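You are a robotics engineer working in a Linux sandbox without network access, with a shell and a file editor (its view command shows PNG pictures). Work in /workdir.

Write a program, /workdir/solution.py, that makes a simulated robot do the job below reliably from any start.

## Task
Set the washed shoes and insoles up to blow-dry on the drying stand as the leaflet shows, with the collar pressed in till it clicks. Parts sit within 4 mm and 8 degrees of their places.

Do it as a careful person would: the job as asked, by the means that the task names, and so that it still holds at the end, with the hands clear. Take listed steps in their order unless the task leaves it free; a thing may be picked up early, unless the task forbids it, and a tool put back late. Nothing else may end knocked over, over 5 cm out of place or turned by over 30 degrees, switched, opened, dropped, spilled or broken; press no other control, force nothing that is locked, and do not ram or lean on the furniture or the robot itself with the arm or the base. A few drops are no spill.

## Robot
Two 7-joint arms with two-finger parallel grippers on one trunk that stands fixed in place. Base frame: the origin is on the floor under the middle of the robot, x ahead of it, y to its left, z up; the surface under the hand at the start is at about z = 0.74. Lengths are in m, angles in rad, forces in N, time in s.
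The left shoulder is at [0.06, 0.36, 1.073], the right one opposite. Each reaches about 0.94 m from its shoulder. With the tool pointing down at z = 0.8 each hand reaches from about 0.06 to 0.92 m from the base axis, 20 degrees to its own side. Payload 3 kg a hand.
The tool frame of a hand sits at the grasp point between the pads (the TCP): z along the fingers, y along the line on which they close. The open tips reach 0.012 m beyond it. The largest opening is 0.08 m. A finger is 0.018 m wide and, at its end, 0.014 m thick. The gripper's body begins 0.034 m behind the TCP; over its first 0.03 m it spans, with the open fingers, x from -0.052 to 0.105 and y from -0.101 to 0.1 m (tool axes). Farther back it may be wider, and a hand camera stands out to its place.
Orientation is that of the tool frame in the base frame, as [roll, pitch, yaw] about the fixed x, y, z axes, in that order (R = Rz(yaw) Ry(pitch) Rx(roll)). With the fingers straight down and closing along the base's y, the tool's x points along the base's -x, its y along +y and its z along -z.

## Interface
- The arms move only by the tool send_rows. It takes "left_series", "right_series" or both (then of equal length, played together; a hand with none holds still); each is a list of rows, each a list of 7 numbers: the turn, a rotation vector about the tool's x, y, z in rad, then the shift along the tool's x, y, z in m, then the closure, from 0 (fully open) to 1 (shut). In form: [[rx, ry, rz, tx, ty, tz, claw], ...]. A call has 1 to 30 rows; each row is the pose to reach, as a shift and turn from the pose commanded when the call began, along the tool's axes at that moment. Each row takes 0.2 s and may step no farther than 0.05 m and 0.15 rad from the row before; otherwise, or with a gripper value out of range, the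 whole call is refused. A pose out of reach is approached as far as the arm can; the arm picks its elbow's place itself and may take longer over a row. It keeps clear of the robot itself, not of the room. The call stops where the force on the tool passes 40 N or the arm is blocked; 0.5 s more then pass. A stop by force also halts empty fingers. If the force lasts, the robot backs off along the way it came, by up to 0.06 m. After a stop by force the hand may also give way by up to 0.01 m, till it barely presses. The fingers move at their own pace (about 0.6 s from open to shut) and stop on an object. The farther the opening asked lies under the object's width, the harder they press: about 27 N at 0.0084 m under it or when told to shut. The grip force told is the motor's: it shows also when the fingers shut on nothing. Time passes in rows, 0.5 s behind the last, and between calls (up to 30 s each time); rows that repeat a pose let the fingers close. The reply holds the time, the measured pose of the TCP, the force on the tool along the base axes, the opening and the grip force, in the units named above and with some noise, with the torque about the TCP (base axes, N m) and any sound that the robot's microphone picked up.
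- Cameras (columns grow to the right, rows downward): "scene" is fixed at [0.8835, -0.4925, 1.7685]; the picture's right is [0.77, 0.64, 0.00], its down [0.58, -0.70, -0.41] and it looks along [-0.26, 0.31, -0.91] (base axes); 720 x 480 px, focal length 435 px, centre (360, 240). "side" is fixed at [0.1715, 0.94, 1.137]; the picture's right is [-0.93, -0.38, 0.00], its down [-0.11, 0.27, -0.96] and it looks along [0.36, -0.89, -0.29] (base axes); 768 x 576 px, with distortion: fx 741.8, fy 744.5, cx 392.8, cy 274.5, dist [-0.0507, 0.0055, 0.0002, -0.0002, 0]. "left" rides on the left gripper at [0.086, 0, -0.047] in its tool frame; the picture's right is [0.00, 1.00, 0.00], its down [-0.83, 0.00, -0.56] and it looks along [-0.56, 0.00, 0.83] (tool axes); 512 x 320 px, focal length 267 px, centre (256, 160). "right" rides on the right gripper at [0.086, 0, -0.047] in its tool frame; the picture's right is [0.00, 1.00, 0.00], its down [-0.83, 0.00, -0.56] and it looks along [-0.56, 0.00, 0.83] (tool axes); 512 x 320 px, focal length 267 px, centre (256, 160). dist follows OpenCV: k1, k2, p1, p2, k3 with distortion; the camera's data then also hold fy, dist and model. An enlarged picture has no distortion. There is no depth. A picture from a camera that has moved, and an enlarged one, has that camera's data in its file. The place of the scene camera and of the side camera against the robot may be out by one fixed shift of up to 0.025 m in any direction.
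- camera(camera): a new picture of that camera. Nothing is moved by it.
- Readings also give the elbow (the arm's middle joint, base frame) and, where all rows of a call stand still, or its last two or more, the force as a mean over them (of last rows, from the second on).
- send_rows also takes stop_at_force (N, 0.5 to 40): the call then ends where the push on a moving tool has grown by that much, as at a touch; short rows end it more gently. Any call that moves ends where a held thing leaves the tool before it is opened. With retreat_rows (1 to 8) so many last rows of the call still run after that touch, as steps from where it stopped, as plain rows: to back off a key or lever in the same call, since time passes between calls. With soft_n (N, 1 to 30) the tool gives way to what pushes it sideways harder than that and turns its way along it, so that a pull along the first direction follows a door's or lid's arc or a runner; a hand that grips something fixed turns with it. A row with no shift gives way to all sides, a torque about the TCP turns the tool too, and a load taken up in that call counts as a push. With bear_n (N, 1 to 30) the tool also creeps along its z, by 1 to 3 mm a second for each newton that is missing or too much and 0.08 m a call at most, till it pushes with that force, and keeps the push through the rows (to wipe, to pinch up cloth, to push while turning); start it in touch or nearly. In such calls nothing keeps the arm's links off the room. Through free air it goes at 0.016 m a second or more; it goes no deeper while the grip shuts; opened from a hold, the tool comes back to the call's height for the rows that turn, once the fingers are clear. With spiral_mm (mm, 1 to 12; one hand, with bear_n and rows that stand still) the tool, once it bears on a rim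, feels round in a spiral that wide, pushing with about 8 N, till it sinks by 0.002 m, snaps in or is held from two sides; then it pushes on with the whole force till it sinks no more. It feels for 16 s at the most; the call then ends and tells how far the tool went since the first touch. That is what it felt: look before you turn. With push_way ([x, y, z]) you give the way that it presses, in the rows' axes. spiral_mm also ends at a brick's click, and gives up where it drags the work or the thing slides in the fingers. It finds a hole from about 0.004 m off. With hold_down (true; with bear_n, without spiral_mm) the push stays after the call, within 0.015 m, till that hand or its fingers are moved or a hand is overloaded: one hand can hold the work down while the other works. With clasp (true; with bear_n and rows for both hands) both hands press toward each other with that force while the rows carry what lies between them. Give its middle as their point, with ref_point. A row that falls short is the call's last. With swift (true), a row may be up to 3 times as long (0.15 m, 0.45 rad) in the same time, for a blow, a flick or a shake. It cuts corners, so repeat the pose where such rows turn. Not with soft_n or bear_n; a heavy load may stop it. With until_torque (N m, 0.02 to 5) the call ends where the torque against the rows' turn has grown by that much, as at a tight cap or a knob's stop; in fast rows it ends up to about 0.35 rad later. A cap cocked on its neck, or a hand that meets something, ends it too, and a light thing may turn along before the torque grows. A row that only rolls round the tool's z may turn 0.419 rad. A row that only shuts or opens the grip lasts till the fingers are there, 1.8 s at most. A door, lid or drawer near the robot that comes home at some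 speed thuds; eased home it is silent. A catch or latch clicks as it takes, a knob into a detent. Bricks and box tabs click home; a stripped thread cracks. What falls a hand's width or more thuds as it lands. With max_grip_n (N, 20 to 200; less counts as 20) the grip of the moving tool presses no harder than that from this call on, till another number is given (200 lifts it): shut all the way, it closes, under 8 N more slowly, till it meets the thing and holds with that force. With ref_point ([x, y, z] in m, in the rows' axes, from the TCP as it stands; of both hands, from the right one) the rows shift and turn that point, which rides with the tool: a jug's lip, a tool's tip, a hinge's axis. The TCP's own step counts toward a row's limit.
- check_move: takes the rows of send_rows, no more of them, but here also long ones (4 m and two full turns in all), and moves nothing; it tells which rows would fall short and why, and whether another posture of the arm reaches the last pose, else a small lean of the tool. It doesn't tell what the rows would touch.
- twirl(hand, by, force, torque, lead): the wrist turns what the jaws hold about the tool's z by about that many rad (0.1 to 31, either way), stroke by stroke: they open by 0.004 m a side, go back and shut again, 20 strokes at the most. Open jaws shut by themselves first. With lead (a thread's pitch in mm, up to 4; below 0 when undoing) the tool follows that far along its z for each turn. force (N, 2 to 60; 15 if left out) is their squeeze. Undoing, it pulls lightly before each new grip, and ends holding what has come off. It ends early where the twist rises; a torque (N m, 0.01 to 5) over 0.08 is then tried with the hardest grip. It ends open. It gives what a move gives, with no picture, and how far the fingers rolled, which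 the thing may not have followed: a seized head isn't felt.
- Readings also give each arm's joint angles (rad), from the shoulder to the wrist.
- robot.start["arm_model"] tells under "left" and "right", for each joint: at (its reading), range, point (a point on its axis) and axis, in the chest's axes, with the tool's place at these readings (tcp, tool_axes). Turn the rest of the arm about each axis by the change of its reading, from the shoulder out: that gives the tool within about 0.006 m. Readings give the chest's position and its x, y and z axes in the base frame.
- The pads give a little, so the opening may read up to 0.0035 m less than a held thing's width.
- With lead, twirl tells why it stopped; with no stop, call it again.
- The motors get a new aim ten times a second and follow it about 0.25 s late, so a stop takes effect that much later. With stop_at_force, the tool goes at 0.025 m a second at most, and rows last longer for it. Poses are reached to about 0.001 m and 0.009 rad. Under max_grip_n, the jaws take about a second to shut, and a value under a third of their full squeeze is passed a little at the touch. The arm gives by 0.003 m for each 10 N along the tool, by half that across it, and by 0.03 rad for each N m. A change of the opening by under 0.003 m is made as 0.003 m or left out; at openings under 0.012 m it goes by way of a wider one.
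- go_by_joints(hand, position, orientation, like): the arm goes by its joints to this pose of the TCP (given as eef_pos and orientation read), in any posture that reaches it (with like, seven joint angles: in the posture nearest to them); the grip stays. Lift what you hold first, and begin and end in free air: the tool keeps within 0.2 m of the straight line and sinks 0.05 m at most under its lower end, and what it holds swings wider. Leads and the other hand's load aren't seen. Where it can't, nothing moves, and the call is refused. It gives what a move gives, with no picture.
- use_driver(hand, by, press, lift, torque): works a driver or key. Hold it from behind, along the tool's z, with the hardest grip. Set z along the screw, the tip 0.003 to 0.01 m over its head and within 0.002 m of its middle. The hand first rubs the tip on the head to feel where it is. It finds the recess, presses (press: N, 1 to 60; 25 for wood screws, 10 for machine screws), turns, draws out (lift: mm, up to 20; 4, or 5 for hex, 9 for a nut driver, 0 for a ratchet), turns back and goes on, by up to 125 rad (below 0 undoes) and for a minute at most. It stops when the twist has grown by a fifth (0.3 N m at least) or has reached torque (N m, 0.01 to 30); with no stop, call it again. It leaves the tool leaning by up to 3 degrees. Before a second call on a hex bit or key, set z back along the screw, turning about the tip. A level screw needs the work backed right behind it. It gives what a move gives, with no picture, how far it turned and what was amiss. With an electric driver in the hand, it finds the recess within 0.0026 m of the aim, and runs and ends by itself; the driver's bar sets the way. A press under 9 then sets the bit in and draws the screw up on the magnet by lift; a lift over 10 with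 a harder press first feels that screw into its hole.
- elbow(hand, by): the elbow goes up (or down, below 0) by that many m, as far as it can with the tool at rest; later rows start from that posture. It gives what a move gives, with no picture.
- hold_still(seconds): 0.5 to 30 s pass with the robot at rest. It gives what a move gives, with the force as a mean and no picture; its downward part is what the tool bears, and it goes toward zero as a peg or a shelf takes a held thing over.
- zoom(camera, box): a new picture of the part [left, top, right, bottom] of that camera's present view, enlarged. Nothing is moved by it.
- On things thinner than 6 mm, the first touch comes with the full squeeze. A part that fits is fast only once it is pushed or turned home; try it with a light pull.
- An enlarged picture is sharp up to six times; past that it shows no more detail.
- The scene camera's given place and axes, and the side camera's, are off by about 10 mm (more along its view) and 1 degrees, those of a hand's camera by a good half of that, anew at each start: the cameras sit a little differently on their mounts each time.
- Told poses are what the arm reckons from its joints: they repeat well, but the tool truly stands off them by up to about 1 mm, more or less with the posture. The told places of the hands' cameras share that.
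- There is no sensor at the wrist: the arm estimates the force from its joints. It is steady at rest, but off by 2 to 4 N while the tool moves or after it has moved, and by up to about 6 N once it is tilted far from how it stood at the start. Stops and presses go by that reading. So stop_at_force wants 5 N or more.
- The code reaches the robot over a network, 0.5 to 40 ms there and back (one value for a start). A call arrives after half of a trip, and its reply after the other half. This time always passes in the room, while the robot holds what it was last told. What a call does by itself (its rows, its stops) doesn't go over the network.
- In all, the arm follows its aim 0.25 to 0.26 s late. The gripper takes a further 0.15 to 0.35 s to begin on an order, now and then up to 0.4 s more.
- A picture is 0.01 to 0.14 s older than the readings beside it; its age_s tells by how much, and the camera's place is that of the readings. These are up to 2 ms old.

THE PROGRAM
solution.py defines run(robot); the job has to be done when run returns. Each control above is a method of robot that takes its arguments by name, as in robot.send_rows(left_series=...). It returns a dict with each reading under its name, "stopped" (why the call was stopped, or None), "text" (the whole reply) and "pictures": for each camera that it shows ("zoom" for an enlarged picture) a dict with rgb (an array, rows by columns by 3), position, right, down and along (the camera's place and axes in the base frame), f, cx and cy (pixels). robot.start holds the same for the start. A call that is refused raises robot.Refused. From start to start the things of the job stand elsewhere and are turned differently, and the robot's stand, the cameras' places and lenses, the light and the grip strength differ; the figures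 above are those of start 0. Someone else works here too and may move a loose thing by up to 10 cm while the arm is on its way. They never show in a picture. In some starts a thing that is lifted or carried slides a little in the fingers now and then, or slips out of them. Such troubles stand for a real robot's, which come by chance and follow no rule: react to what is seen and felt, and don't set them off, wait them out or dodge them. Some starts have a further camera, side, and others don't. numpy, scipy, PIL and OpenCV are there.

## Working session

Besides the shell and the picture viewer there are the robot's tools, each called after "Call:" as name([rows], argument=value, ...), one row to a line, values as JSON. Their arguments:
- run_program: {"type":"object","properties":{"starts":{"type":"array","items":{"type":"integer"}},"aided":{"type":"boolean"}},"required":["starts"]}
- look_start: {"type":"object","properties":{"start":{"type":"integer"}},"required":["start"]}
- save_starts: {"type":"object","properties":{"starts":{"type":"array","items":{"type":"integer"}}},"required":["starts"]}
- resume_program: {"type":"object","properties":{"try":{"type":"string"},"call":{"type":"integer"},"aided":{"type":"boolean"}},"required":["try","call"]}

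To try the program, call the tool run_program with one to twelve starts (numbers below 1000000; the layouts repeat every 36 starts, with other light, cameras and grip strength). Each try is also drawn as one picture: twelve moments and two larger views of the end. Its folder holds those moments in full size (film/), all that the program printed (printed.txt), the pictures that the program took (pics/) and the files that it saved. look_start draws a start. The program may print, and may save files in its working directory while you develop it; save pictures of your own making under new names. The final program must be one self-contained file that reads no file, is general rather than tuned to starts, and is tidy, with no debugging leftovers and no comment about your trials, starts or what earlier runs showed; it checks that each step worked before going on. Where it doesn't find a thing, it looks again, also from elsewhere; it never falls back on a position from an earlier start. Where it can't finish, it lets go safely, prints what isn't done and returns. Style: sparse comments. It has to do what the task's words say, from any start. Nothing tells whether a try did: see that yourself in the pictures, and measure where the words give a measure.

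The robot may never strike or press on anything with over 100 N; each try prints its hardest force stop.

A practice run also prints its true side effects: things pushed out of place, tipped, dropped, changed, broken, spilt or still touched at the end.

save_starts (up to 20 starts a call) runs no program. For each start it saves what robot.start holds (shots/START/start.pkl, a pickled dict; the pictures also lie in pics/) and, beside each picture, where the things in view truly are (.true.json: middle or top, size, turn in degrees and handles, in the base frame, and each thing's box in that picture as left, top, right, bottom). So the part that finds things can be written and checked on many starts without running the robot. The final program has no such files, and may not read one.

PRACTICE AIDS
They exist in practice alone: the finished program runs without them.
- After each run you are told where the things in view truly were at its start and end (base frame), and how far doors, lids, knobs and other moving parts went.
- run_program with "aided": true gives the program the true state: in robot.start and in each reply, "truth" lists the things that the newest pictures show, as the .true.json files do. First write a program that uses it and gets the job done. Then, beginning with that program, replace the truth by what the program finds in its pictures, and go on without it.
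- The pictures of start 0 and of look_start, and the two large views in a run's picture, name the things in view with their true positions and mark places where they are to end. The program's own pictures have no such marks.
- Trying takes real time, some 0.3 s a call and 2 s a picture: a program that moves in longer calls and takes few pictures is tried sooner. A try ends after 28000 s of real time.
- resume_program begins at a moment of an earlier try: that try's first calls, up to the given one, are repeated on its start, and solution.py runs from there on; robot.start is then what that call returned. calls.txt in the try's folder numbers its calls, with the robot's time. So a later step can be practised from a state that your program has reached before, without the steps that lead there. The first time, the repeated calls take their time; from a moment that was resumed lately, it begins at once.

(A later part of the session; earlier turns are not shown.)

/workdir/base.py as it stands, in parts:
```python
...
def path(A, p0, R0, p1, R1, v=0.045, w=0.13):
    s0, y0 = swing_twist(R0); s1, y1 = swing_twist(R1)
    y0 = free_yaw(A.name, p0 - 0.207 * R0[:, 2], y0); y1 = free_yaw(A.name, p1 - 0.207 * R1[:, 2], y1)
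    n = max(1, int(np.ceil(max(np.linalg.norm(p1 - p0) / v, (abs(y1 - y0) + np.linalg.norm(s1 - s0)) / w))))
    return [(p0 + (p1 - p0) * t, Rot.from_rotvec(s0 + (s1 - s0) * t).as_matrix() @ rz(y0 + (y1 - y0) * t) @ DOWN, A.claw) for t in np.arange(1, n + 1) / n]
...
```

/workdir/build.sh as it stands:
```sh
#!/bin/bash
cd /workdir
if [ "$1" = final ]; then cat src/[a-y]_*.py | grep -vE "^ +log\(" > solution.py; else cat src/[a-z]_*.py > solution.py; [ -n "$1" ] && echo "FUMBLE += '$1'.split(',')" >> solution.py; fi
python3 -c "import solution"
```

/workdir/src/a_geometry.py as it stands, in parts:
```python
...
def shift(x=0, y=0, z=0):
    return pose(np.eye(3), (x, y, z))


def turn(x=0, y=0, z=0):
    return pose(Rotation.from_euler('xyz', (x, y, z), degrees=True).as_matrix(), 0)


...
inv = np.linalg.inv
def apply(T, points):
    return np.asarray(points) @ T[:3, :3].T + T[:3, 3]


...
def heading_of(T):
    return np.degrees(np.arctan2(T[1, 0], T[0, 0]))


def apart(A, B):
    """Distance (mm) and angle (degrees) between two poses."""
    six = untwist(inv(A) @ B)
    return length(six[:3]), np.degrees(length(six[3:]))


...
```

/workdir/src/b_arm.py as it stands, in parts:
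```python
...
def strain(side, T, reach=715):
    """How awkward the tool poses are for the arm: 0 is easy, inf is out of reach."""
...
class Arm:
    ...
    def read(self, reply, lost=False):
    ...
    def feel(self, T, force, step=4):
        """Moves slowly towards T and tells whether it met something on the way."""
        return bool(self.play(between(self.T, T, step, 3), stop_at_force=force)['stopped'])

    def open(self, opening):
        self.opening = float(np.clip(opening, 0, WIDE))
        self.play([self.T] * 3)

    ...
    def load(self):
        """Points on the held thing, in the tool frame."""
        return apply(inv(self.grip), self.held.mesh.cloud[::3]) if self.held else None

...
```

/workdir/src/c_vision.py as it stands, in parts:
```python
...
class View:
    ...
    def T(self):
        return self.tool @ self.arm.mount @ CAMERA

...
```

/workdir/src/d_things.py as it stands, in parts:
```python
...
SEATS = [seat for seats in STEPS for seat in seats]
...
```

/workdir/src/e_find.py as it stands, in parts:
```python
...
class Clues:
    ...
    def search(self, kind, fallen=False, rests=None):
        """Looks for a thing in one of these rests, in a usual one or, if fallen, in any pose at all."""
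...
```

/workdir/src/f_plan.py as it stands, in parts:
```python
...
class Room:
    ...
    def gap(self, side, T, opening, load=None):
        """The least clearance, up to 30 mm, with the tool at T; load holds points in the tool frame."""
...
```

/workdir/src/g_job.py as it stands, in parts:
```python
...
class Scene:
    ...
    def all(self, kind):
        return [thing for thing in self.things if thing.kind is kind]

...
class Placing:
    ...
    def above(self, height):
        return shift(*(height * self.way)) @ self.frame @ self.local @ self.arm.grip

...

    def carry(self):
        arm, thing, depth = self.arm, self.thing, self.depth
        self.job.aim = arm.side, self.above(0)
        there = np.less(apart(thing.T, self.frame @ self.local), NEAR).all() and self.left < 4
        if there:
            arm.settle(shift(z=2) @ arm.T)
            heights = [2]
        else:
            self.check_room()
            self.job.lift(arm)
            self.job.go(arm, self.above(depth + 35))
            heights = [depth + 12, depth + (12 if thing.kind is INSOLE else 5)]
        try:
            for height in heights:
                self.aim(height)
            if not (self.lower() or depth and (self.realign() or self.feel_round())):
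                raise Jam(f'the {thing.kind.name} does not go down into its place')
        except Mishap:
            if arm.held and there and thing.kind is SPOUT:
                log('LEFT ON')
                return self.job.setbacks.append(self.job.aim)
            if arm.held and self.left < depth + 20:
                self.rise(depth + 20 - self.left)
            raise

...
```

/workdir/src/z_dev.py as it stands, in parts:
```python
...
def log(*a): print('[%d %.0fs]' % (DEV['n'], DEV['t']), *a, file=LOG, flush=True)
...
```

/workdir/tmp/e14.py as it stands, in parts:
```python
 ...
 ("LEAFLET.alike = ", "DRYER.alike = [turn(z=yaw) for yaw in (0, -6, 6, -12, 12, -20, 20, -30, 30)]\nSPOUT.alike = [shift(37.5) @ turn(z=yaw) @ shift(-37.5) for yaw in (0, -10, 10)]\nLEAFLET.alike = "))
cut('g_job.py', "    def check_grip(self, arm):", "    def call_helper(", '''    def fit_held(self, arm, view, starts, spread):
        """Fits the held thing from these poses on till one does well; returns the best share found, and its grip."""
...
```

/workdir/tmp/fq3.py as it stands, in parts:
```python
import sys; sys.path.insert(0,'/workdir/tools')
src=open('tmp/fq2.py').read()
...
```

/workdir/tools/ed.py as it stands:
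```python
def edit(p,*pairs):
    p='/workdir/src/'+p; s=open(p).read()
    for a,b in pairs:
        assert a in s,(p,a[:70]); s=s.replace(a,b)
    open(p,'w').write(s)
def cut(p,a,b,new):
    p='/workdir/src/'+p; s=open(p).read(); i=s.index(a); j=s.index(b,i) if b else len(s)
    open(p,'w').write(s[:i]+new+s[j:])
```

```bash
cd /workdir && awk -F'[][ ]' '$2>=630 && $2<=757' runs/073_start232/log.txt | cut -c1-210
```

```text
[635 941s] across dryer 0.72 [ 1.   0.  -2.2  0.  -1.6 -0. ] 
[641 950s] across dryer 0.7 [ 0.  -0.  -0.3  0.   0.5 -0. ] 
[646 960s]   rows {'stop_at_force': 6} F [ 2.2  3.9 -1. ] gap 0.051 STOP stopped in row 9 (right hand): FORCE []
[646 960s] touch: left 27.9
[647 960s] across dryer 0.76 [-0.5  0.   0.2  0.   0.7 -0. ] 
[648 966s]   rows {'bear_n': 9, 'soft_n': 5} F [2.1 5.3 4.6] gap 0.051 STOP  []
[648 966s] bear: left 27.8 off [ 0.   0.2 -0.2  0.1 -0.   0. ]
[651 966s] across dryer 0.74 [-0.6 -0.   0.7  0.   1.7 -0. ] 
[653 972s]   rows {'stop_at_force': 6} F [ 2.2  3.2 -1.8] gap 0.051 STOP stopped in row 5 (right hand): FORCE []
[653 972s] touch: left 27.1
[654 972s] across dryer 0.76 [ 0.1  0.  -1.   0.  -1.2 -0. ] 
[655 978s]   rows {'bear_n': 9, 'soft_n': 5} F [0.2 4.9 6.7] gap 0.051 STOP  []
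[655 978s] bear: left 27.0 off [ 0.  -0.2 -1.6 -0.2 -1.2 -0. ]
[656 985s]   SPIRAL ['the right tool went since the first touch: [-0.0014, 0.0009, -0.027]', 'stopped in row 8 (right hand): it sank and bears again, or is held from two sides; the commanded pose is now the mea
[656 985s]   rows {'bear_n': 9, 'spiral_mm': 3} F [ 2.1  2.5 -0.4] gap 0.051 STOP stopped in row 8 (right hand): it sank and bears again, or is held from two sides; the commanded pose is now the measured one []
[656 985s] spiral: left 0.1 off [ 0.1  1.  -3.   0.7 -2.8  1.9]
[656 985s] put: left 0.1
[657 986s]   open right 47.5 -> gap 51.2 F [ 2.   2.3 -0.2] q [ 0.83  0.83  0.09  1.78 -1.12  1.85 -0.41]
[658 988s]   open right 53.5 -> gap 53.2 F [ 2.   2.4 -0.9] q [ 0.83  0.84  0.09  1.77 -1.12  1.86 -0.4 ]
[659 989s]   open right 63.0 -> gap 63.3 F [ 1.7  2.3 -0.8] q [ 0.83  0.84  0.09  1.77 -1.12  1.86 -0.4 ]
[661 992s]  fit stand 1 q 0.76 [ 642.4 -113.    -0.     0.     0.   174.8] moved 0.3 0.1
[663 992s]  fit dryer 2 q 0.82 [ 510.1 -100.9   47.3    0.3    2.    10.8] moved 1.1 1.0
[663 992s] placed [   0.9   -0.1    0.7    0.8    3.8 -164. ] [ 88. 164.] 
[663 992s] plan dryer 12.3 1 Stop
[665 998s] TAKE right dryer grasp [  0.   0. 112.   0.   0. -20.] opening 76.4 tool [ 514.2 -100.8  159.2   -0.4    2.    -9.2]
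[669 1006s]  fit dryer 1 q 0.85 [ 510.6 -100.9   47.3    0.3    2.    10.9] moved 0.4 0.1
[671 1008s]  fit dryer 1 q 0.89 [ 511.1 -100.9   47.3    0.3    2.    11. ] moved 0.5 0.1
[677 1016s]   open right 0 -> gap 55.4 F [0.3 0.4 1.1] q [0.45 0.21 0.07 2.29 0.01 0.68 0.66]
[678 1016s]  grip dryer q 0.98 delta [-0.1 -0.  -0.9  0.3 -0.3  0.1]
[678 1016s] PUT [ 511.  -101.1   46.     0.     0.   174.8] tool [ 511.1 -101.2  157.     0.3    0.3  154.9] F [0.3 0.4 1.1]
[683 1026s]  fit stand 1 q 0.99 [ 642.8 -113.2   -0.     0.     0.   174.9] moved 0.3 0.1
[684 1026s] regrip 0.29 0.92 [ 0.4  0.1 18.7  0.2  1.3 -0.3]
[684 1026s] ADOPT
[686 1029s] across dryer 0.72 [-1.6  0.   2.5  0.   0.7 -0. ] 
[692 1035s] regrip 0.75 0.96 [-0.3 -0.1 -0.4 -0.   1.1  0.2]
[692 1035s] ADOPT
[693 1035s] across dryer 0.71 [-0.  -0.   0.  -0.  -0.3 -0. ] 
[698 1045s]   rows {'stop_at_force': 6} F [ 0.5  0.4 -2.2] gap 0.0529 STOP stopped in row 9 (right hand): FORCE []
[698 1045s] touch: left 28.7
[699 1045s] regrip 0.78 0.94 [-0.4 -0.   0.  -0.1  1.6  0. ]
[699 1045s] ADOPT
[700 1045s] across dryer 0.67 [-0.7  0.   0.3  0.  -0.3 -0. ] 
[701 1050s]   rows {'bear_n': 9, 'soft_n': 5} F [-0.8 -0.1  5.3] gap 0.0529 STOP  []
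[701 1050s] bear: left 28.1 off [-0.8 -0.7  0.1 -0.4  1.4 -0.3]
[704 1051s] regrip 0.78 0.97 [ 0.6 -0.  -0.3 -0.   1.  -0.1]
[704 1051s] ADOPT
[705 1051s] across dryer 0.67 [-0.6  0.   0.2  0.  -0.2 -0. ] 
[707 1056s]   rows {'stop_at_force': 6} F [ 0.4 -0.5 -2.9] gap 0.0529 STOP stopped in row 4 (right hand): FORCE []
[707 1056s] touch: left 28.5
[708 1056s] regrip 0.8 0.95 [-0.2  0.  -0.  -0.1  1.4  0.1]
[708 1056s] ADOPT
[709 1056s] across dryer 0.67 [-0.3 -0.   0.2  0.  -0.3 -0. ] 
[710 1061s]   rows {'bear_n': 9, 'soft_n': 5} F [-1.8 -1.   7. ] gap 0.0529 STOP  []
[710 1061s] bear: left 28.7 off [ 0.8 -0.4 -0.1 -0.1  1.3  0.3]
[711 1078s]   SPIRAL ['the right tool went since the first touch: [0.0011, 0.0022, 0.0004]']
[711 1078s]   rows {'bear_n': 9, 'spiral_mm': 3} F [-2.7 -2.5  7.6] gap 0.0529 STOP  []
[711 1078s] spiral: left 29.0 off [ 0.8 -2.9 -0.1 -0.4  1.4 -0.7]
[712 1079s] MISHAP the dryer does not go down into its place
[726 1103s]  fit stand 3 q 0.71 [ 642.9 -112.3   -0.     0.     0.   175.1] moved 0.8 0.2
[726 1103s]  fit shoe 2 q 0.80 [705.9 -74.3  12.    0.    0.  175.1] moved 1.3 0.3
[726 1103s]  fit spout 3 q 0.79 [616.1 -67.2  54.1   0.3  -4.5 172.7] moved 1.7 2.2
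[726 1103s]  fit collar 3 q 0.92 [ 511.1 -101.4   34.    -0.    -0.    10.1] moved 0.8 0.0
[726 1103s]  fit spout 3 q 0.83 [ 608.8 -153.6   54.2    0.7   -4.2  176.3] moved 0.6 1.6
[726 1103s] plan dryer 17.8 1 InHand
[728 1110s] PUT [ 511.3 -101.1   46.     0.     0.   175.1] tool [ 513.9 -102.1  177.6    0.3   -6.5  155.2] F [-0.1 -0.3 -2.1]
[732 1120s]   rows {} F [-0.5 -1.2  0.8] gap 0.0 STOP stopped in row 7 (right hand): the held thing left the tool; the commanded pose is now the measured one []
[732 1120s] MISHAP the dryer slipped out of the fingers
[735 1127s]   unwind right None [ 0.26 -0.39  0.39  2.68  0.2   0.85 -0.02] -> [ 0.64 -0.36 -0.    2.68  0.01  0.83  0.12] off 0.3
[742 1136s]   unwind right None [ 0.72 -0.01 -0.37  2.31 -0.01  0.85 -1.88] -> [ 0.72 -0.01 -0.37  2.31 -0.01  0.85 -1.88] off 0.5
[744 1138s]   unwind right None [ 0.72  0.02 -0.37  2.26  0.01  0.86 -2.01] -> [ 0.72  0.02 -0.37  2.26  0.01  0.86 -2.01] off 0.1
[745 1138s]  fit stand 3 q 0.70 [ 643.1 -112.8   -0.     0.     0.   175.1] moved 0.6 0.0
[745 1138s]  fit shoe 3 q 0.82 [706.9 -73.8  12.    0.    0.  175.3] moved 1.4 0.3
[745 1138s]  fit insole 2 q 0.82 [711.3 -31.1  14.1  26.1  -0.9 179.6] moved 14.6 22.0
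[745 1138s]  fit insole 2 q 0.87 [ 693.4 -219.5   12.1    4.4   -0.   174.8] moved 0.8 0.4
[745 1138s]  fit spout 3 q 0.84 [616.5 -68.3  53.5   1.7  -4.1 172.4] moved 0.8 1.5
[745 1138s]  fit collar 3 q 0.86 [ 511.4 -101.2   34.    -0.    -0.    10.1] moved 0.8 0.0
[745 1138s]  fit shoe 2 q 0.81 [ 700.4 -161.1   12.     0.     0.   174.9] moved 1.9 0.7
[745 1138s]  fit spout 3 q 0.84 [ 608.8 -154.    55.    -0.4   -3.9  176.4] moved 0.8 1.1
[745 1138s] find dryer 1.41 [ 489.1 -146.6   78.   116.2    9.6 -125.1]
[746 1148s]   unwind right None [ 0.72  0.02 -0.37  2.26  0.01  0.86 -2.01] -> [ 0.72  0.02 -0.37  2.26  0.01  0.86 -2.01] off 0.0
[751 1156s]   unwind right None [ 0.68  0.05 -0.43  2.43  0.38  0.89 -2.17] -> [ 0.44  0.05 -0.19  2.44  0.36  0.89 -2.16] off 0.2
[756 1161s] find dryer 1.22 [ 489.3 -147.4   79.2  116.8    9.7 -125.3]
```

```bash
cd /workdir && python3 - <<'E'
import re,glob
n=0; st=0
for f in sorted(glob.glob('/workdir/runs/0[5-7]*/log.txt')):
    L=open(f).read().split('\n')
    idx=[i for i,l in enumerate(L) if 'TAKE' in l and 'dryer' in l]
    if not idx: continue
    n+=1
    ev=[]
    for l in L[idx[0]:]:
        t=l.split('] ',1)[-1]
        if t.startswith('TAKE') and 'dryer' in t: ev.append('T('+' '.join(re.search(r'grasp \[(.*?)\]',t).group(1).split()[2:5])+')')
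        elif t.startswith('placed') and ev and float(re.search(r'\] \[\s*([0-9.]+)',t).group(1))>20: ev.append('STATION')
        elif t.startswith('regrip') and abs(float(re.search(r'\[(.*?)\]',t).group(1).split()[2]))>5 and float(t.split()[2])>float(t.split()[1])+.07: ev.append('slid%s'%re.search(r'\[(.*?)\]',t).group(1).split()[2])
        elif t.startswith('touch') and float(t.split()[2])>20: ev.append('rim')
        elif t.startswith('spiral'): ev.append('sp'+t.split()[2])
        elif t.startswith('MISHAP'): ev.append('M:'+t[11:30])
    if any(not e.startswith('T(') for e in ev): print(f[14:26],' '.join(ev)[:200])
print(n)
E
```

```text
050_start42/ T(112. 117. 90.) T(65. 100. 90.) rim STATION T(112. 0. -15.) rim rim sp28.0 M:dryer does not go d
050_start50/ T(65. 80. -90.) T(65. 100. 90.) rim rim sp-1.6 STATION T(112. 0. 0.) rim rim sp27.7 M:dryer does not go d
050_start58/ T(65. -100. 90.) M:dryer slipped out o T(65. -100. 90.) STATION T(112. 0. 0.) rim rim sp28.1 M:dryer does not go d
050_start85/ T(63.2 -180. -75.) rim rim sp27.4 M:dryer does not go d
052_start109 T(65. -90. 90.) STATION T(112. 0. 0.)
052_start112 T(65. 180. 75.) T(65. -100. 90.) STATION T(112. 0. 0.)
052_start113 T(113.8 -0. 75.) T(65. -100. 90.) STATION T(112. 0. 0.)
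052_start114 T(112. 117. 90.) T(65. 100. 90.) STATION M:lear way for the le T(112. 0. -15.) T(112. -15. 0.) T(112. -15. 0.)
052_start115 T(65. -100. 90.) STATION T(112. 0. 0.) M:spout has turned to
052_start117 T(65. -99. -90.) T(65. -100. 90.) STATION T(112. 0. 0.)
052_start120 T(65. -90. 90.) STATION T(112. 0. 0.)
052_start122 T(65. 80. -90.) T(65. 100. 90.) rim STATION T(112. 0. 0.)
057_start124 T(65. -100. 90.) rim STATION T(112. 0. 0.) T(112. 0. 0.)
057_start125 T(65. -100. 90.) STATION T(112. 0. 0.)
057_start126 T(66.8 0. -75.) T(65. 100. 90.) STATION T(112. 0. 0.) T(112. 0. 0.)
057_start129 T(65. -100. 90.) STATION T(112. 0. 0.)
057_start130 T(65. -100. 90.) STATION T(112. 0. 0.)
057_start131 T(65. -90. 90.) STATION T(112. 0. 0.)
062_start145 T(65. -90. 90.) STATION T(112. 0. 0.) M:LED dryer T(65. 90. 90.) rim STATION T(112. 0. 0.)
062_start146 T(112. 0. 0.) M:LED dryer T(65. 100. 90.) STATION T(112. 0. 0.)
062_start148 T(65. 180. 75.) T(65. -100. 90.) rim STATION T(112. 0. 0.) M:LED dryer T(65. 100. 90.) STATION T(112. 0. 0.)
062_start149 T(113.8 -0. 75.) T(65. -100. 90.) STATION T(112. 0. 0.) M:LED dryer T(65. 100. 90.) STATION T(112. 0. 0.) T(112. 0. 0.)
062_start150 T(112. 117. 90.) T(65. 100. 90.) M:dryer slipped out o T(65. 90. 90.) STATION T(112. 15. 0.) M:LED dryer T(65. -90. 90.) STATION T(112. 15. 0.) M:dryer slipped out o M:collar slipped out  M:e is no wa
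062_start151 T(65. -100. 90.) M:dryer slipped out o T(65. -100. 90.) rim rim sp-1.3 STATION T(112. 0. 0.) M:LED dryer T(65. 80. 90.) STATION T(112. 0. 0.)
062_start153 T(65. -99. -90.) T(65. -100. 90.) STATION T(112. 0. 0.) M:LED dryer T(65. 90. -90.) T(65. 90. 90.) STATION T(112. 0. 0.)
064_start33/ T(65. -100. 90.) rim rim sp2.1 STATION T(112. 0. 0.) T(112. 0. 0.) T(112. 0. 0.)
066_start30/ T(116.9 0. -45.) M:e is no way to brin T(65. -100. 90.) STATION T(112. 0. 0.)
066_start66/ T(112. 15.5 14.5) M:e is no way to brin rim T(65. 100. 90.) STATION T(112. 0. 0.)
068_start213 T(65. -100. 90.) STATION T(112. 0. 0.)
068_start223 T(65. -100. 90.) STATION T(112. 0. 0.) M:spout has turned to M:e is no way to brin
068_start225 T(65. -99. -90.) T(65. -100. 90.) STATION T(112. 0. 0.)
073_start210 T(116.9 0. -45.) M:e is no way to brin T(65. -100. 90.) STATION T(112. 0. 0.)
073_start223 T(65. -100. 90.) rim STATION T(112. 0. 0.)
073_start225 T(65. 80. -90.) T(65. 63. -90.) T(14. -180. -80.) M:dryer is not where  T(112. 0. 0.)
073_start226 T(63.2 -180. -75.) M:insole is not where
073_start228 T(65. -90. 90.) STATION T(112. 0. 0.)
073_start230 T(65. 80. -90.) T(65. 100. 90.) STATION T(112. 0. 0.)
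073_start232 T(65. -100. 90.) M:dryer slipped out o T(65. -100. 90.) rim rim sp0.1 STATION T(112. 0. 0.) slid18.7 rim rim sp29.0 M:dryer does not go d M:dryer slipped out o M:insole does not go  T(65. -80. 90.) M:
073_start233 T(65. -90. 90.) STATION T(112. 0. 0.)
073_start234 T(66.8 0. -75.) T(65. 100. 90.) STATION T(112. 0. 0.)
56
```

```bash
cd /workdir && grep -h "  elbow" runs/*/log.txt | cut -c1-260 | head -24; grep -c "  elbow" runs/*/log.txt | grep -v ":0"; sed -n 1,106p src/a_geometry.py
```

```text
[13 20s]   elbow left None [-0.04 -0.7  -0.4   2.73 -0.29  1.1  -1.  ] -> [-0.13 -0.68 -0.31  2.73 -0.22  1.09 -1.06] time: 19.5
[16 24s]   elbow left None [ 0.11 -0.59 -0.42  2.46 -0.24  1.24 -1.74] -> [-0.06 -0.56 -0.27  2.47 -0.15  1.22 -1.81] time: 23.6
[28 44s]   elbow right None [-0.05 -0.7  -0.39  2.73 -0.28  1.1  -1.01] -> [-0.2  -0.67 -0.24  2.73 -0.17  1.07 -1.1 ] time: 43.6
[32 58s]   elbow right None [ 0.25  0.48  0.43  1.66 -0.22  1.04  1.53] -> [ 0.58  0.45  0.04  1.66 -0.01  1.03  1.4 ] time: 58.3
[39 68s]   elbow right None [-0.22  0.43  0.39  1.94  0.37  0.78 -1.7 ] -> [-0.22  0.43  0.39  1.94  0.37  0.78 -1.7 ] time: 68.4
[51 89s]   elbow left None [ 1.34  0.22 -0.66  2.41 -0.28  0.19  0.72] -> [ 1.34  0.22 -0.66  2.41 -0.28  0.19  0.72] time: 89.3
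[71 118s]   elbow left None [-0.31  0.69  0.4   1.74  0.28  1.18 -1.2 ] -> [-0.12  0.65  0.18  1.73  0.42  1.22 -1.29] time: 118.2
[77 129s]   elbow left None [-0.07  0.8   0.38  1.29 -0.28  1.31 -3.07] -> [ 0.08  0.76  0.16  1.3  -0.12  1.29 -3.15] time: 129.4
[177 273s]   elbow left None [ 0.01  0.97  0.4   1.06 -0.41  1.58 -3.27] -> [ 0.02  0.96  0.39  1.06 -0.4   1.58 -3.27] time: 273.1
[190 293s]   elbow left None [ 0.56  0.23  0.43  2.31 -0.14  1.03 -3.09] -> [ 0.56  0.23  0.43  2.31 -0.14  1.03 -3.09] time: 293.4
[201 312s]   elbow left None [ 0.46  0.76 -0.41  1.51  0.34  0.95 -1.67] -> [ 0.35  0.73 -0.27  1.52  0.22  0.93 -1.61] time: 311.9
[218 335s]   elbow right None [ 0.16 -0.45  0.53  2.88 -0.39  0.09  0.83] -> [ 0.33 -0.41  0.28  2.84 -0.77  0.14  1.1 ] time: 334.6
[239 354s]   elbow left None [ 0.52 -0.27 -0.46  2.41 -0.14  0.92 -1.43] -> [ 0.52 -0.26 -0.46  2.41 -0.14  0.93 -1.43] time: 353.5
[244 364s]   elbow right None [ 1.26 -0.53 -0.54  2.78 -0.23  0.63 -0.58] -> [ 1.14 -0.5  -0.41  2.78 -0.11  0.62 -0.67] time: 363.6
[248 370s]   elbow right None [ 1.18 -0.12 -0.38  2.75  0.68  0.61 -2.15] -> [ 1.18 -0.12 -0.38  2.75  0.68  0.61 -2.15] time: 370.2
[301 447s]   elbow right None [ 0.33 -0.35 -0.5   2.8   0.1   0.99 -2.55] -> [ 0.33 -0.35 -0.5   2.8   0.1   0.99 -2.55] time: 447.3
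[309 458s]   elbow right None [ 0.39 -0.31  0.39  2.79  0.16  0.85 -3.29] -> [ 0.39 -0.31  0.39  2.79  0.16  0.85 -3.29] time: 457.7
[314 467s]   elbow right None [ 0.19 -0.71 -0.36  2.73 -0.06  1.36 -2.76] -> [ 0.02 -0.67 -0.2   2.73  0.03  1.36 -2.86] time: 467.0
[316 470s]   elbow right None [-0.08 -0.32 -0.36  2.72  0.04  1.11 -2.79] -> [-0.08 -0.32 -0.36  2.72  0.04  1.11 -2.79] time: 470.1
[323 479s]   elbow right None [ 0.19 -0.29  0.41  2.81  0.03  1.   -3.38] -> [ 0.19 -0.29  0.41  2.81  0.03  1.   -3.38] time: 479.3
[329 489s]   elbow right None [ 0.02 -0.32 -0.41  2.78  0.06  1.03 -2.74] -> [ 0.02 -0.33 -0.41  2.79  0.06  1.03 -2.73] time: 489.4
[336 498s]   elbow right None [ 0.21 -0.11  0.46  2.56 -0.    1.09 -3.26] -> [ 0.21 -0.11  0.46  2.56 -0.    1.09 -3.26] time: 498.3
[342 508s]   elbow right None [ 0.07 -0.35 -0.45  2.78  0.04  1.06 -2.71] -> [ 0.07 -0.35 -0.45  2.78  0.04  1.06 -2.71] time: 507.5
[349 516s]   elbow right None [ 0.26 -0.12  0.41  2.55  0.    1.11 -3.27] -> [ 0.26 -0.12  0.41  2.56  0.    1.11 -3.27] time: 516.5
runs/027_start1/log.txt:31
"""Sets the washed shoes and insoles up to blow-dry on the drying stand.

Lengths are in mm and heights count from the table top. Poses are 4 x 4 matrices.
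"""
import contextlib
import copy
import functools
import itertools
import re

import cv2
import numpy as np
from scipy.interpolate import CubicSpline
from scipy.spatial import ConvexHull, cKDTree
from scipy.spatial.distance import cdist
from scipy.spatial.transform import Rotation

TABLE = np.array([0, 0, 740.0])
UP = np.array([0, 0, 1.0])
DOWN = np.diag([-1.0, 1, -1, 1])


class Mishap(Exception):
    """A step did not go as planned; it may name a thing whose place is in doubt."""

    def __init__(self, text, thing=None):
        super().__init__(text)
        self.thing = thing


class Slip(Mishap):
    """A thing has left the fingers."""


class Jam(Mishap):
    """A held thing has run into something, which may have moved."""


class Stuck(Exception):
    """The job cannot go on."""


# ---------------------------------------------------------------- poses

def pose(rotation, position):
    T = np.eye(4)
    T[:3, :3], T[:3, 3] = rotation, position
    return T


def shift(x=0, y=0, z=0):
    return pose(np.eye(3), (x, y, z))


def turn(x=0, y=0, z=0):
    return pose(Rotation.from_euler('xyz', (x, y, z), degrees=True).as_matrix(), 0)


def twist(six):
    return pose(Rotation.from_rotvec(six[3:]).as_matrix(), six[:3])


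def untwist(T):
    return np.r_[T[:3, 3], Rotation.from_matrix(T[:3, :3]).as_rotvec()]


inv = np.linalg.inv


def apply(T, points):
    return np.asarray(points) @ T[:3, :3].T + T[:3, 3]


def length(v):
    return np.sqrt(dot(v, v))


def dot(a, b):
    return np.einsum('...i,...i', a, b)


def unit(v):
    return v / (length(v)[..., None] + 1e-12)


def wrap(angle):
    return (angle + np.pi) % (2 * np.pi) - np.pi


def heading_of(T):
    return np.degrees(np.arctan2(T[1, 0], T[0, 0]))


def apart(A, B):
    """Distance (mm) and angle (degrees) between two poses."""
    six = untwist(inv(A) @ B)
    return length(six[:3]), np.degrees(length(six[3:]))


def between(A, B, mm, degrees):
    """Poses from A (left out) straight to B, in steps no larger than those given."""
    six = untwist(inv(A) @ B)
    steps = max(1, int(np.ceil(max(np.divide(apart(A, B), (mm, degrees))))))
    return [A @ twist(six * (k + 1) / steps) for k in range(steps)]
```

```bash
cd /workdir && cp solution.py tmp/keep.py && cat > solution.py <<'E'
import numpy as np
def run(robot):
    r=robot.start; print(r['right_joint angles'], r['right_elbow'])
    for step,n in ((0.1,25),(-0.1,25),(0.4,6),(-0.4,6)):
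        r=robot.send_rows(right_series=[[0,0,step*(k+1),0,0,0,0] for k in range(n)])
        print(step, r['right_joint angles'], r['right_elbow'], r['right_eef_pos'], r['time'])
E
```

```text
(no output)
```

Call:
run_program(starts=[0], aided=true)

```text
start 0: the program ran to its end; ended at 15 s after 4 calls; force stops 0; side effects: none; picture: runs/076_start0/film.png
truly, at the start (base frame, m): drying stand middle [0.454, 0.006, 0.761], turned 167.0 degrees; washed green shoe middle [0.485, 0.389, 0.774], turned 102.0 degrees; washed insole middle [0.673, 0.359, 0.782], turned -83.0 degrees; pipe joiner middle [0.561, -0.199, 0.771], turned 19.0 degrees; air spout middle [0.573, -0.433, 0.768], turned -80.0 degrees; washed green shoe middle [0.514, 0.221, 0.774], turned 5.0 degrees; washed insole middle [0.712, 0.363, 0.782], turned -83.0 degrees; pipe joiner middle [0.362, -0.224, 0.771], turned -17.0 degrees; air spout middle [0.717, -0.106, 0.768], turned -76.0 degrees; scent cartridge middle [0.513, -0.264, 0.751], turned -13.0 degrees; travel hair dryer middle [0.813, -0.38, 0.761], turned 40.0 degrees; dryer collar middle [0.733, -0.447, 0.76], turned 90.0 degrees; wooden dryer holder middle [0.738, -0.24, 0.758], turned -90.0 degrees; wooden insole holder middle [0.694, 0.361, 0.76], turned -83.0 degrees; leaflet middle [0.894, 0.036, 0.873], turned -88.0 degrees
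truly, at the end (base frame, m): drying stand middle [0.454, 0.006, 0.761], turned 167.0 degrees; washed green shoe middle [0.485, 0.389, 0.774], turned 102.0 degrees; washed insole middle [0.673, 0.359, 0.782], turned -83.0 degrees; pipe joiner middle [0.561, -0.199, 0.771], turned 19.0 degrees; air spout middle [0.573, -0.433, 0.768], turned -80.0 degrees; washed green shoe middle [0.514, 0.221, 0.774], turned 5.0 degrees; washed insole middle [0.712, 0.363, 0.782], turned -83.0 degrees; pipe joiner middle [0.362, -0.224, 0.771], turned -17.0 degrees; air spout middle [0.717, -0.106, 0.768], turned -76.0 degrees; scent cartridge middle [0.513, -0.264, 0.751], turned -13.0 degrees; travel hair dryer middle [0.813, -0.38, 0.761], turned 40.0 degrees; dryer collar middle [0.733, -0.447, 0.76], turned 90.0 degrees; wooden dryer holder middle [0.738, -0.24, 0.758], turned -90.0 degrees; wooden insole holder middle [0.694, 0.361, 0.76], turned -83.0 degrees; leaflet middle [0.894, 0.036, 0.873], turned -88.0 degrees
[0.175, 0.101, 0.077, 2.066, -0.009, 0.974, 0.255] [0.1711, -0.334, 1.3789]
0.1 [1.557, 1.066, -1.679, 1.984, 1.07, 1.459, 2.075] [0.1462, -0.0891, 1.234] [0.6079, -0.2199, 1.0253] 6.0
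-0.1 [1.569, 0.623, -1.491, 2.023, 0.684, 1.162, -0.218] [0.143, -0.1711, 1.326] [0.6084, -0.2206, 1.025] 11.6
0.4 [1.555, 1.054, -1.672, 1.979, 1.054, 1.452, 1.981] [0.1459, -0.0909, 1.2363] [0.6084, -0.2201, 1.0255] 13.3
-0.4 [1.566, 0.627, -1.489, 2.019, 0.689, 1.169, -0.227] [0.143, -0.1701, 1.3249] [0.6088, -0.2201, 1.0248] 15.1
```

```bash
cd /workdir && ./build.sh
```

```text
(no output)
```

```bash
cd /workdir && cat > solution.py <<'E'
import numpy as np
def run(robot):
    r=robot.start; print(r['right_joint angles'], r['right_elbow'])
    for step,n in ((-0.1,10),(-0.1,10),(-0.1,10),(0.1,10),(0.1,10),(0.1,10),(-0.4,7),(0.4,7)):
        r=robot.send_rows(right_series=[[0,0,step*(k+1),0,0,0,0] for k in range(n)])
        print(step, r['right_joint angles'], r['right_elbow'], r['right_eef_pos'], r['time'])
E
```

```text
(no output)
```

Call:
run_program(starts=[0], aided=true)

```text
start 0: the program ran to its end; ended at 19 s after 8 calls; force stops 0; side effects: none; picture: runs/077_start0/film.png
truly, at the start (base frame, m): drying stand middle [0.454, 0.006, 0.761], turned 167.0 degrees; washed green shoe middle [0.485, 0.389, 0.774], turned 102.0 degrees; washed insole middle [0.673, 0.359, 0.782], turned -83.0 degrees; pipe joiner middle [0.561, -0.199, 0.771], turned 19.0 degrees; air spout middle [0.573, -0.433, 0.768], turned -80.0 degrees; washed green shoe middle [0.514, 0.221, 0.774], turned 5.0 degrees; washed insole middle [0.712, 0.363, 0.782], turned -83.0 degrees; pipe joiner middle [0.362, -0.224, 0.771], turned -17.0 degrees; air spout middle [0.717, -0.106, 0.768], turned -76.0 degrees; scent cartridge middle [0.513, -0.264, 0.751], turned -13.0 degrees; travel hair dryer middle [0.813, -0.38, 0.761], turned 40.0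 degrees; dryer collar middle [0.733, -0.447, 0.76], turned 90.0 degrees; wooden dryer holder middle [0.738, -0.24, 0.758], turned -90.0 degrees; wooden insole holder middle [0.694, 0.361, 0.76], turned -83.0 degrees; leaflet middle [0.894, 0.036, 0.873], turned -88.0 degrees
truly, at the end (base frame, m): drying stand middle [0.454, 0.006, 0.761], turned 167.0 degrees; washed green shoe middle [0.485, 0.389, 0.774], turned 102.0 degrees; washed insole middle [0.673, 0.359, 0.782], turned -83.0 degrees; pipe joiner middle [0.561, -0.199, 0.771], turned 19.0 degrees; air spout middle [0.573, -0.433, 0.768], turned -80.0 degrees; washed green shoe middle [0.514, 0.221, 0.774], turned 5.0 degrees; washed insole middle [0.712, 0.363, 0.782], turned -83.0 degrees; pipe joiner middle [0.362, -0.224, 0.771], turned -17.0 degrees; air spout middle [0.717, -0.106, 0.768], turned -76.0 degrees; scent cartridge middle [0.513, -0.264, 0.751], turned -13.0 degrees; travel hair dryer middle [0.813, -0.38, 0.761], turned 40.0 degrees; dryer collar middle [0.733, -0.447, 0.76], turned 90.0 degrees; wooden dryer holder middle [0.738, -0.24, 0.758], turned -90.0 degrees; wooden insole holder middle [0.694, 0.361, 0.76], turned -83.0 degrees; leaflet middle [0.894, 0.036, 0.873], turned -88.0 degrees
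[0.175, 0.101, 0.077, 2.066, -0.009, 0.974, 0.255] [0.1711, -0.334, 1.3789]
-0.1 [0.129, 0.103, 0.122, 2.065, -0.014, 0.977, -0.742] [0.1709, -0.3351, 1.3791] [0.6082, -0.22, 1.0248] 2.6
-0.1 [0.084, 0.101, 0.169, 2.068, -0.021, 0.97, -1.742] [0.1709, -0.3371, 1.379] [0.6088, -0.2207, 1.025] 5.1
-0.1 [0.038, 0.103, 0.215, 2.066, -0.026, 0.97, -2.733] [0.172, -0.3379, 1.379] [0.609, -0.2204, 1.0247] 7.6
0.1 [0.082, 0.101, 0.171, 2.066, -0.021, 0.974, -1.73] [0.1711, -0.3371, 1.379] [0.6085, -0.2207, 1.0248] 10.2
0.1 [0.124, 0.101, 0.129, 2.068, -0.016, 0.972, -0.74] [0.171, -0.336, 1.379] [0.6085, -0.2205, 1.0247] 12.7
0.1 [0.166, 0.099, 0.087, 2.07, -0.014, 0.97, 0.262] [0.1699, -0.334, 1.3789] [0.6083, -0.2203, 1.0246] 15.2
-0.4 [0.04, 0.103, 0.215, 2.066, -0.028, 0.976, -2.536] [0.172, -0.3381, 1.3791] [0.6084, -0.2204, 1.0245] 17.1
0.4 [0.161, 0.101, 0.091, 2.068, -0.01, 0.974, 0.262] [0.1709, -0.3341, 1.379] [0.6081, -0.2199, 1.0248] 19.1
```

```bash
cd /workdir && ./build.sh
```

```text
(no output)
```

```bash
cd /workdir && cat > tmp/e1.py <<'E'
import sys; sys.path.insert(0,'/workdir/tools')
from ed import *
edit('g_job.py',
('''    def carry(self):
        arm, thing, depth = self.arm, self.thing, self.depth
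        self.job.aim = arm.side, self.above(0)
''','''    def swivel(self):
        """Turns the dryer round where it stands in the collar, if there is room for the hand and the handle."""
        arm, home, room = self.arm, self.frame @ self.local, self.job.room(self.thing)
        head, yaw = arm.load[apply(inv(home) @ arm.T, arm.load)[:, 2] > 60], heading_of(inv(home) @ self.thing.T)
        for start in (yaw, yaw - np.copysign(360, yaw)):
            poses = [home @ turn(z=a) @ shift(z=2) @ arm.grip for a in np.linspace(start, 0, 2 + int(abs(start) / 12))]
            if all(np.isfinite(strain(arm.side, T)) and room.gap(arm.side, T, arm.gap, head) > 4 for T in poses):
                for T in poses:
                    if arm.feel(T, 14):
                        break
                    log('  swivel', round(heading_of(inv(home) @ self.thing.T)), arm.force, arm.joints[2], arm.gap)
                return

    def carry(self):
        arm, thing, depth = self.arm, self.thing, self.depth
        self.job.aim = arm.side, self.above(0)
        if self.seat is SEATS[-1] and apart(thing.T, self.frame @ self.local)[0] < 6:
            self.swivel()
'''))
E
python3 tmp/e1.py && ./build.sh && echo ok; cp -r src bak/src16; grep -n "TAKE.*dryer\|placed" runs/073_start23[0134]/log.txt | tail -40 | cut -c1-170 | grep -A1 dryer
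```

```text
ok
runs/073_start231/log.txt:238:[449 591s] TAKE right dryer grasp [  -2.1    6.4   63.2 -180.   -75.   108. ] opening 69.5 tool [ 849.2 -326.5   32.3   12.7  -19.8   32.4]
runs/073_start231/log.txt:274:[506 710s] placed [-0.2 -0.3 -0.   0.   0.  -0.3] [0.6 0.3] 
--
runs/073_start233/log.txt:226:[435 540s] TAKE right dryer grasp [  0.   0.  65. -90.  90.   0.] opening 69.5 tool [ 795.2 -398.7   25.8    5.5    5.   -69.9]
runs/073_start233/log.txt:245:[477 603s] placed [ -0.2  -0.6  -0.1   1.6  -0.7 -60.4] [44.7 60.5] 
runs/073_start233/log.txt:248:[481 611s] TAKE left dryer grasp [  0.   0. 112.   0.   0.  20.] opening 76.4 tool [ 600.5 -113.5  158.5    0.1    0.2 -133.9]
runs/073_start233/log.txt:264:[517 654s] placed [ 0.8 -0.   0.   0.   0.  -0.3] [0.8 0.3] 
--
runs/073_start234/log.txt:230:[425 542s] TAKE right dryer grasp [ -2.1  -6.4  66.8   0.  -75.   72. ] opening 69.5 tool [ 880.4 -370.1   32.3  -12.     9.5  132.9]
runs/073_start234/log.txt:244:[457 588s] TAKE right dryer grasp [  0.   0.  65. 100.  90.   0.] opening 69.5 tool [538.3 232.2  25.2   3.9   5.1 -30.9]
runs/073_start234/log.txt:259:[494 648s] placed [  0.2   0.6  -0.6  -1.8   1.8 135. ] [ 81.4 135.1] 
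runs/073_start234/log.txt:262:[497 657s] TAKE left dryer grasp [  0.   0. 112.   0.   0. -20.] opening 76.4 tool [ 593.1 -173.2  158.    -0.7    0.3   23.6]
runs/073_start234/log.txt:279:[535 704s] placed [ 0.5 -0.3  0.  -0.   0.   0.3] [0.5 0.3] 
```

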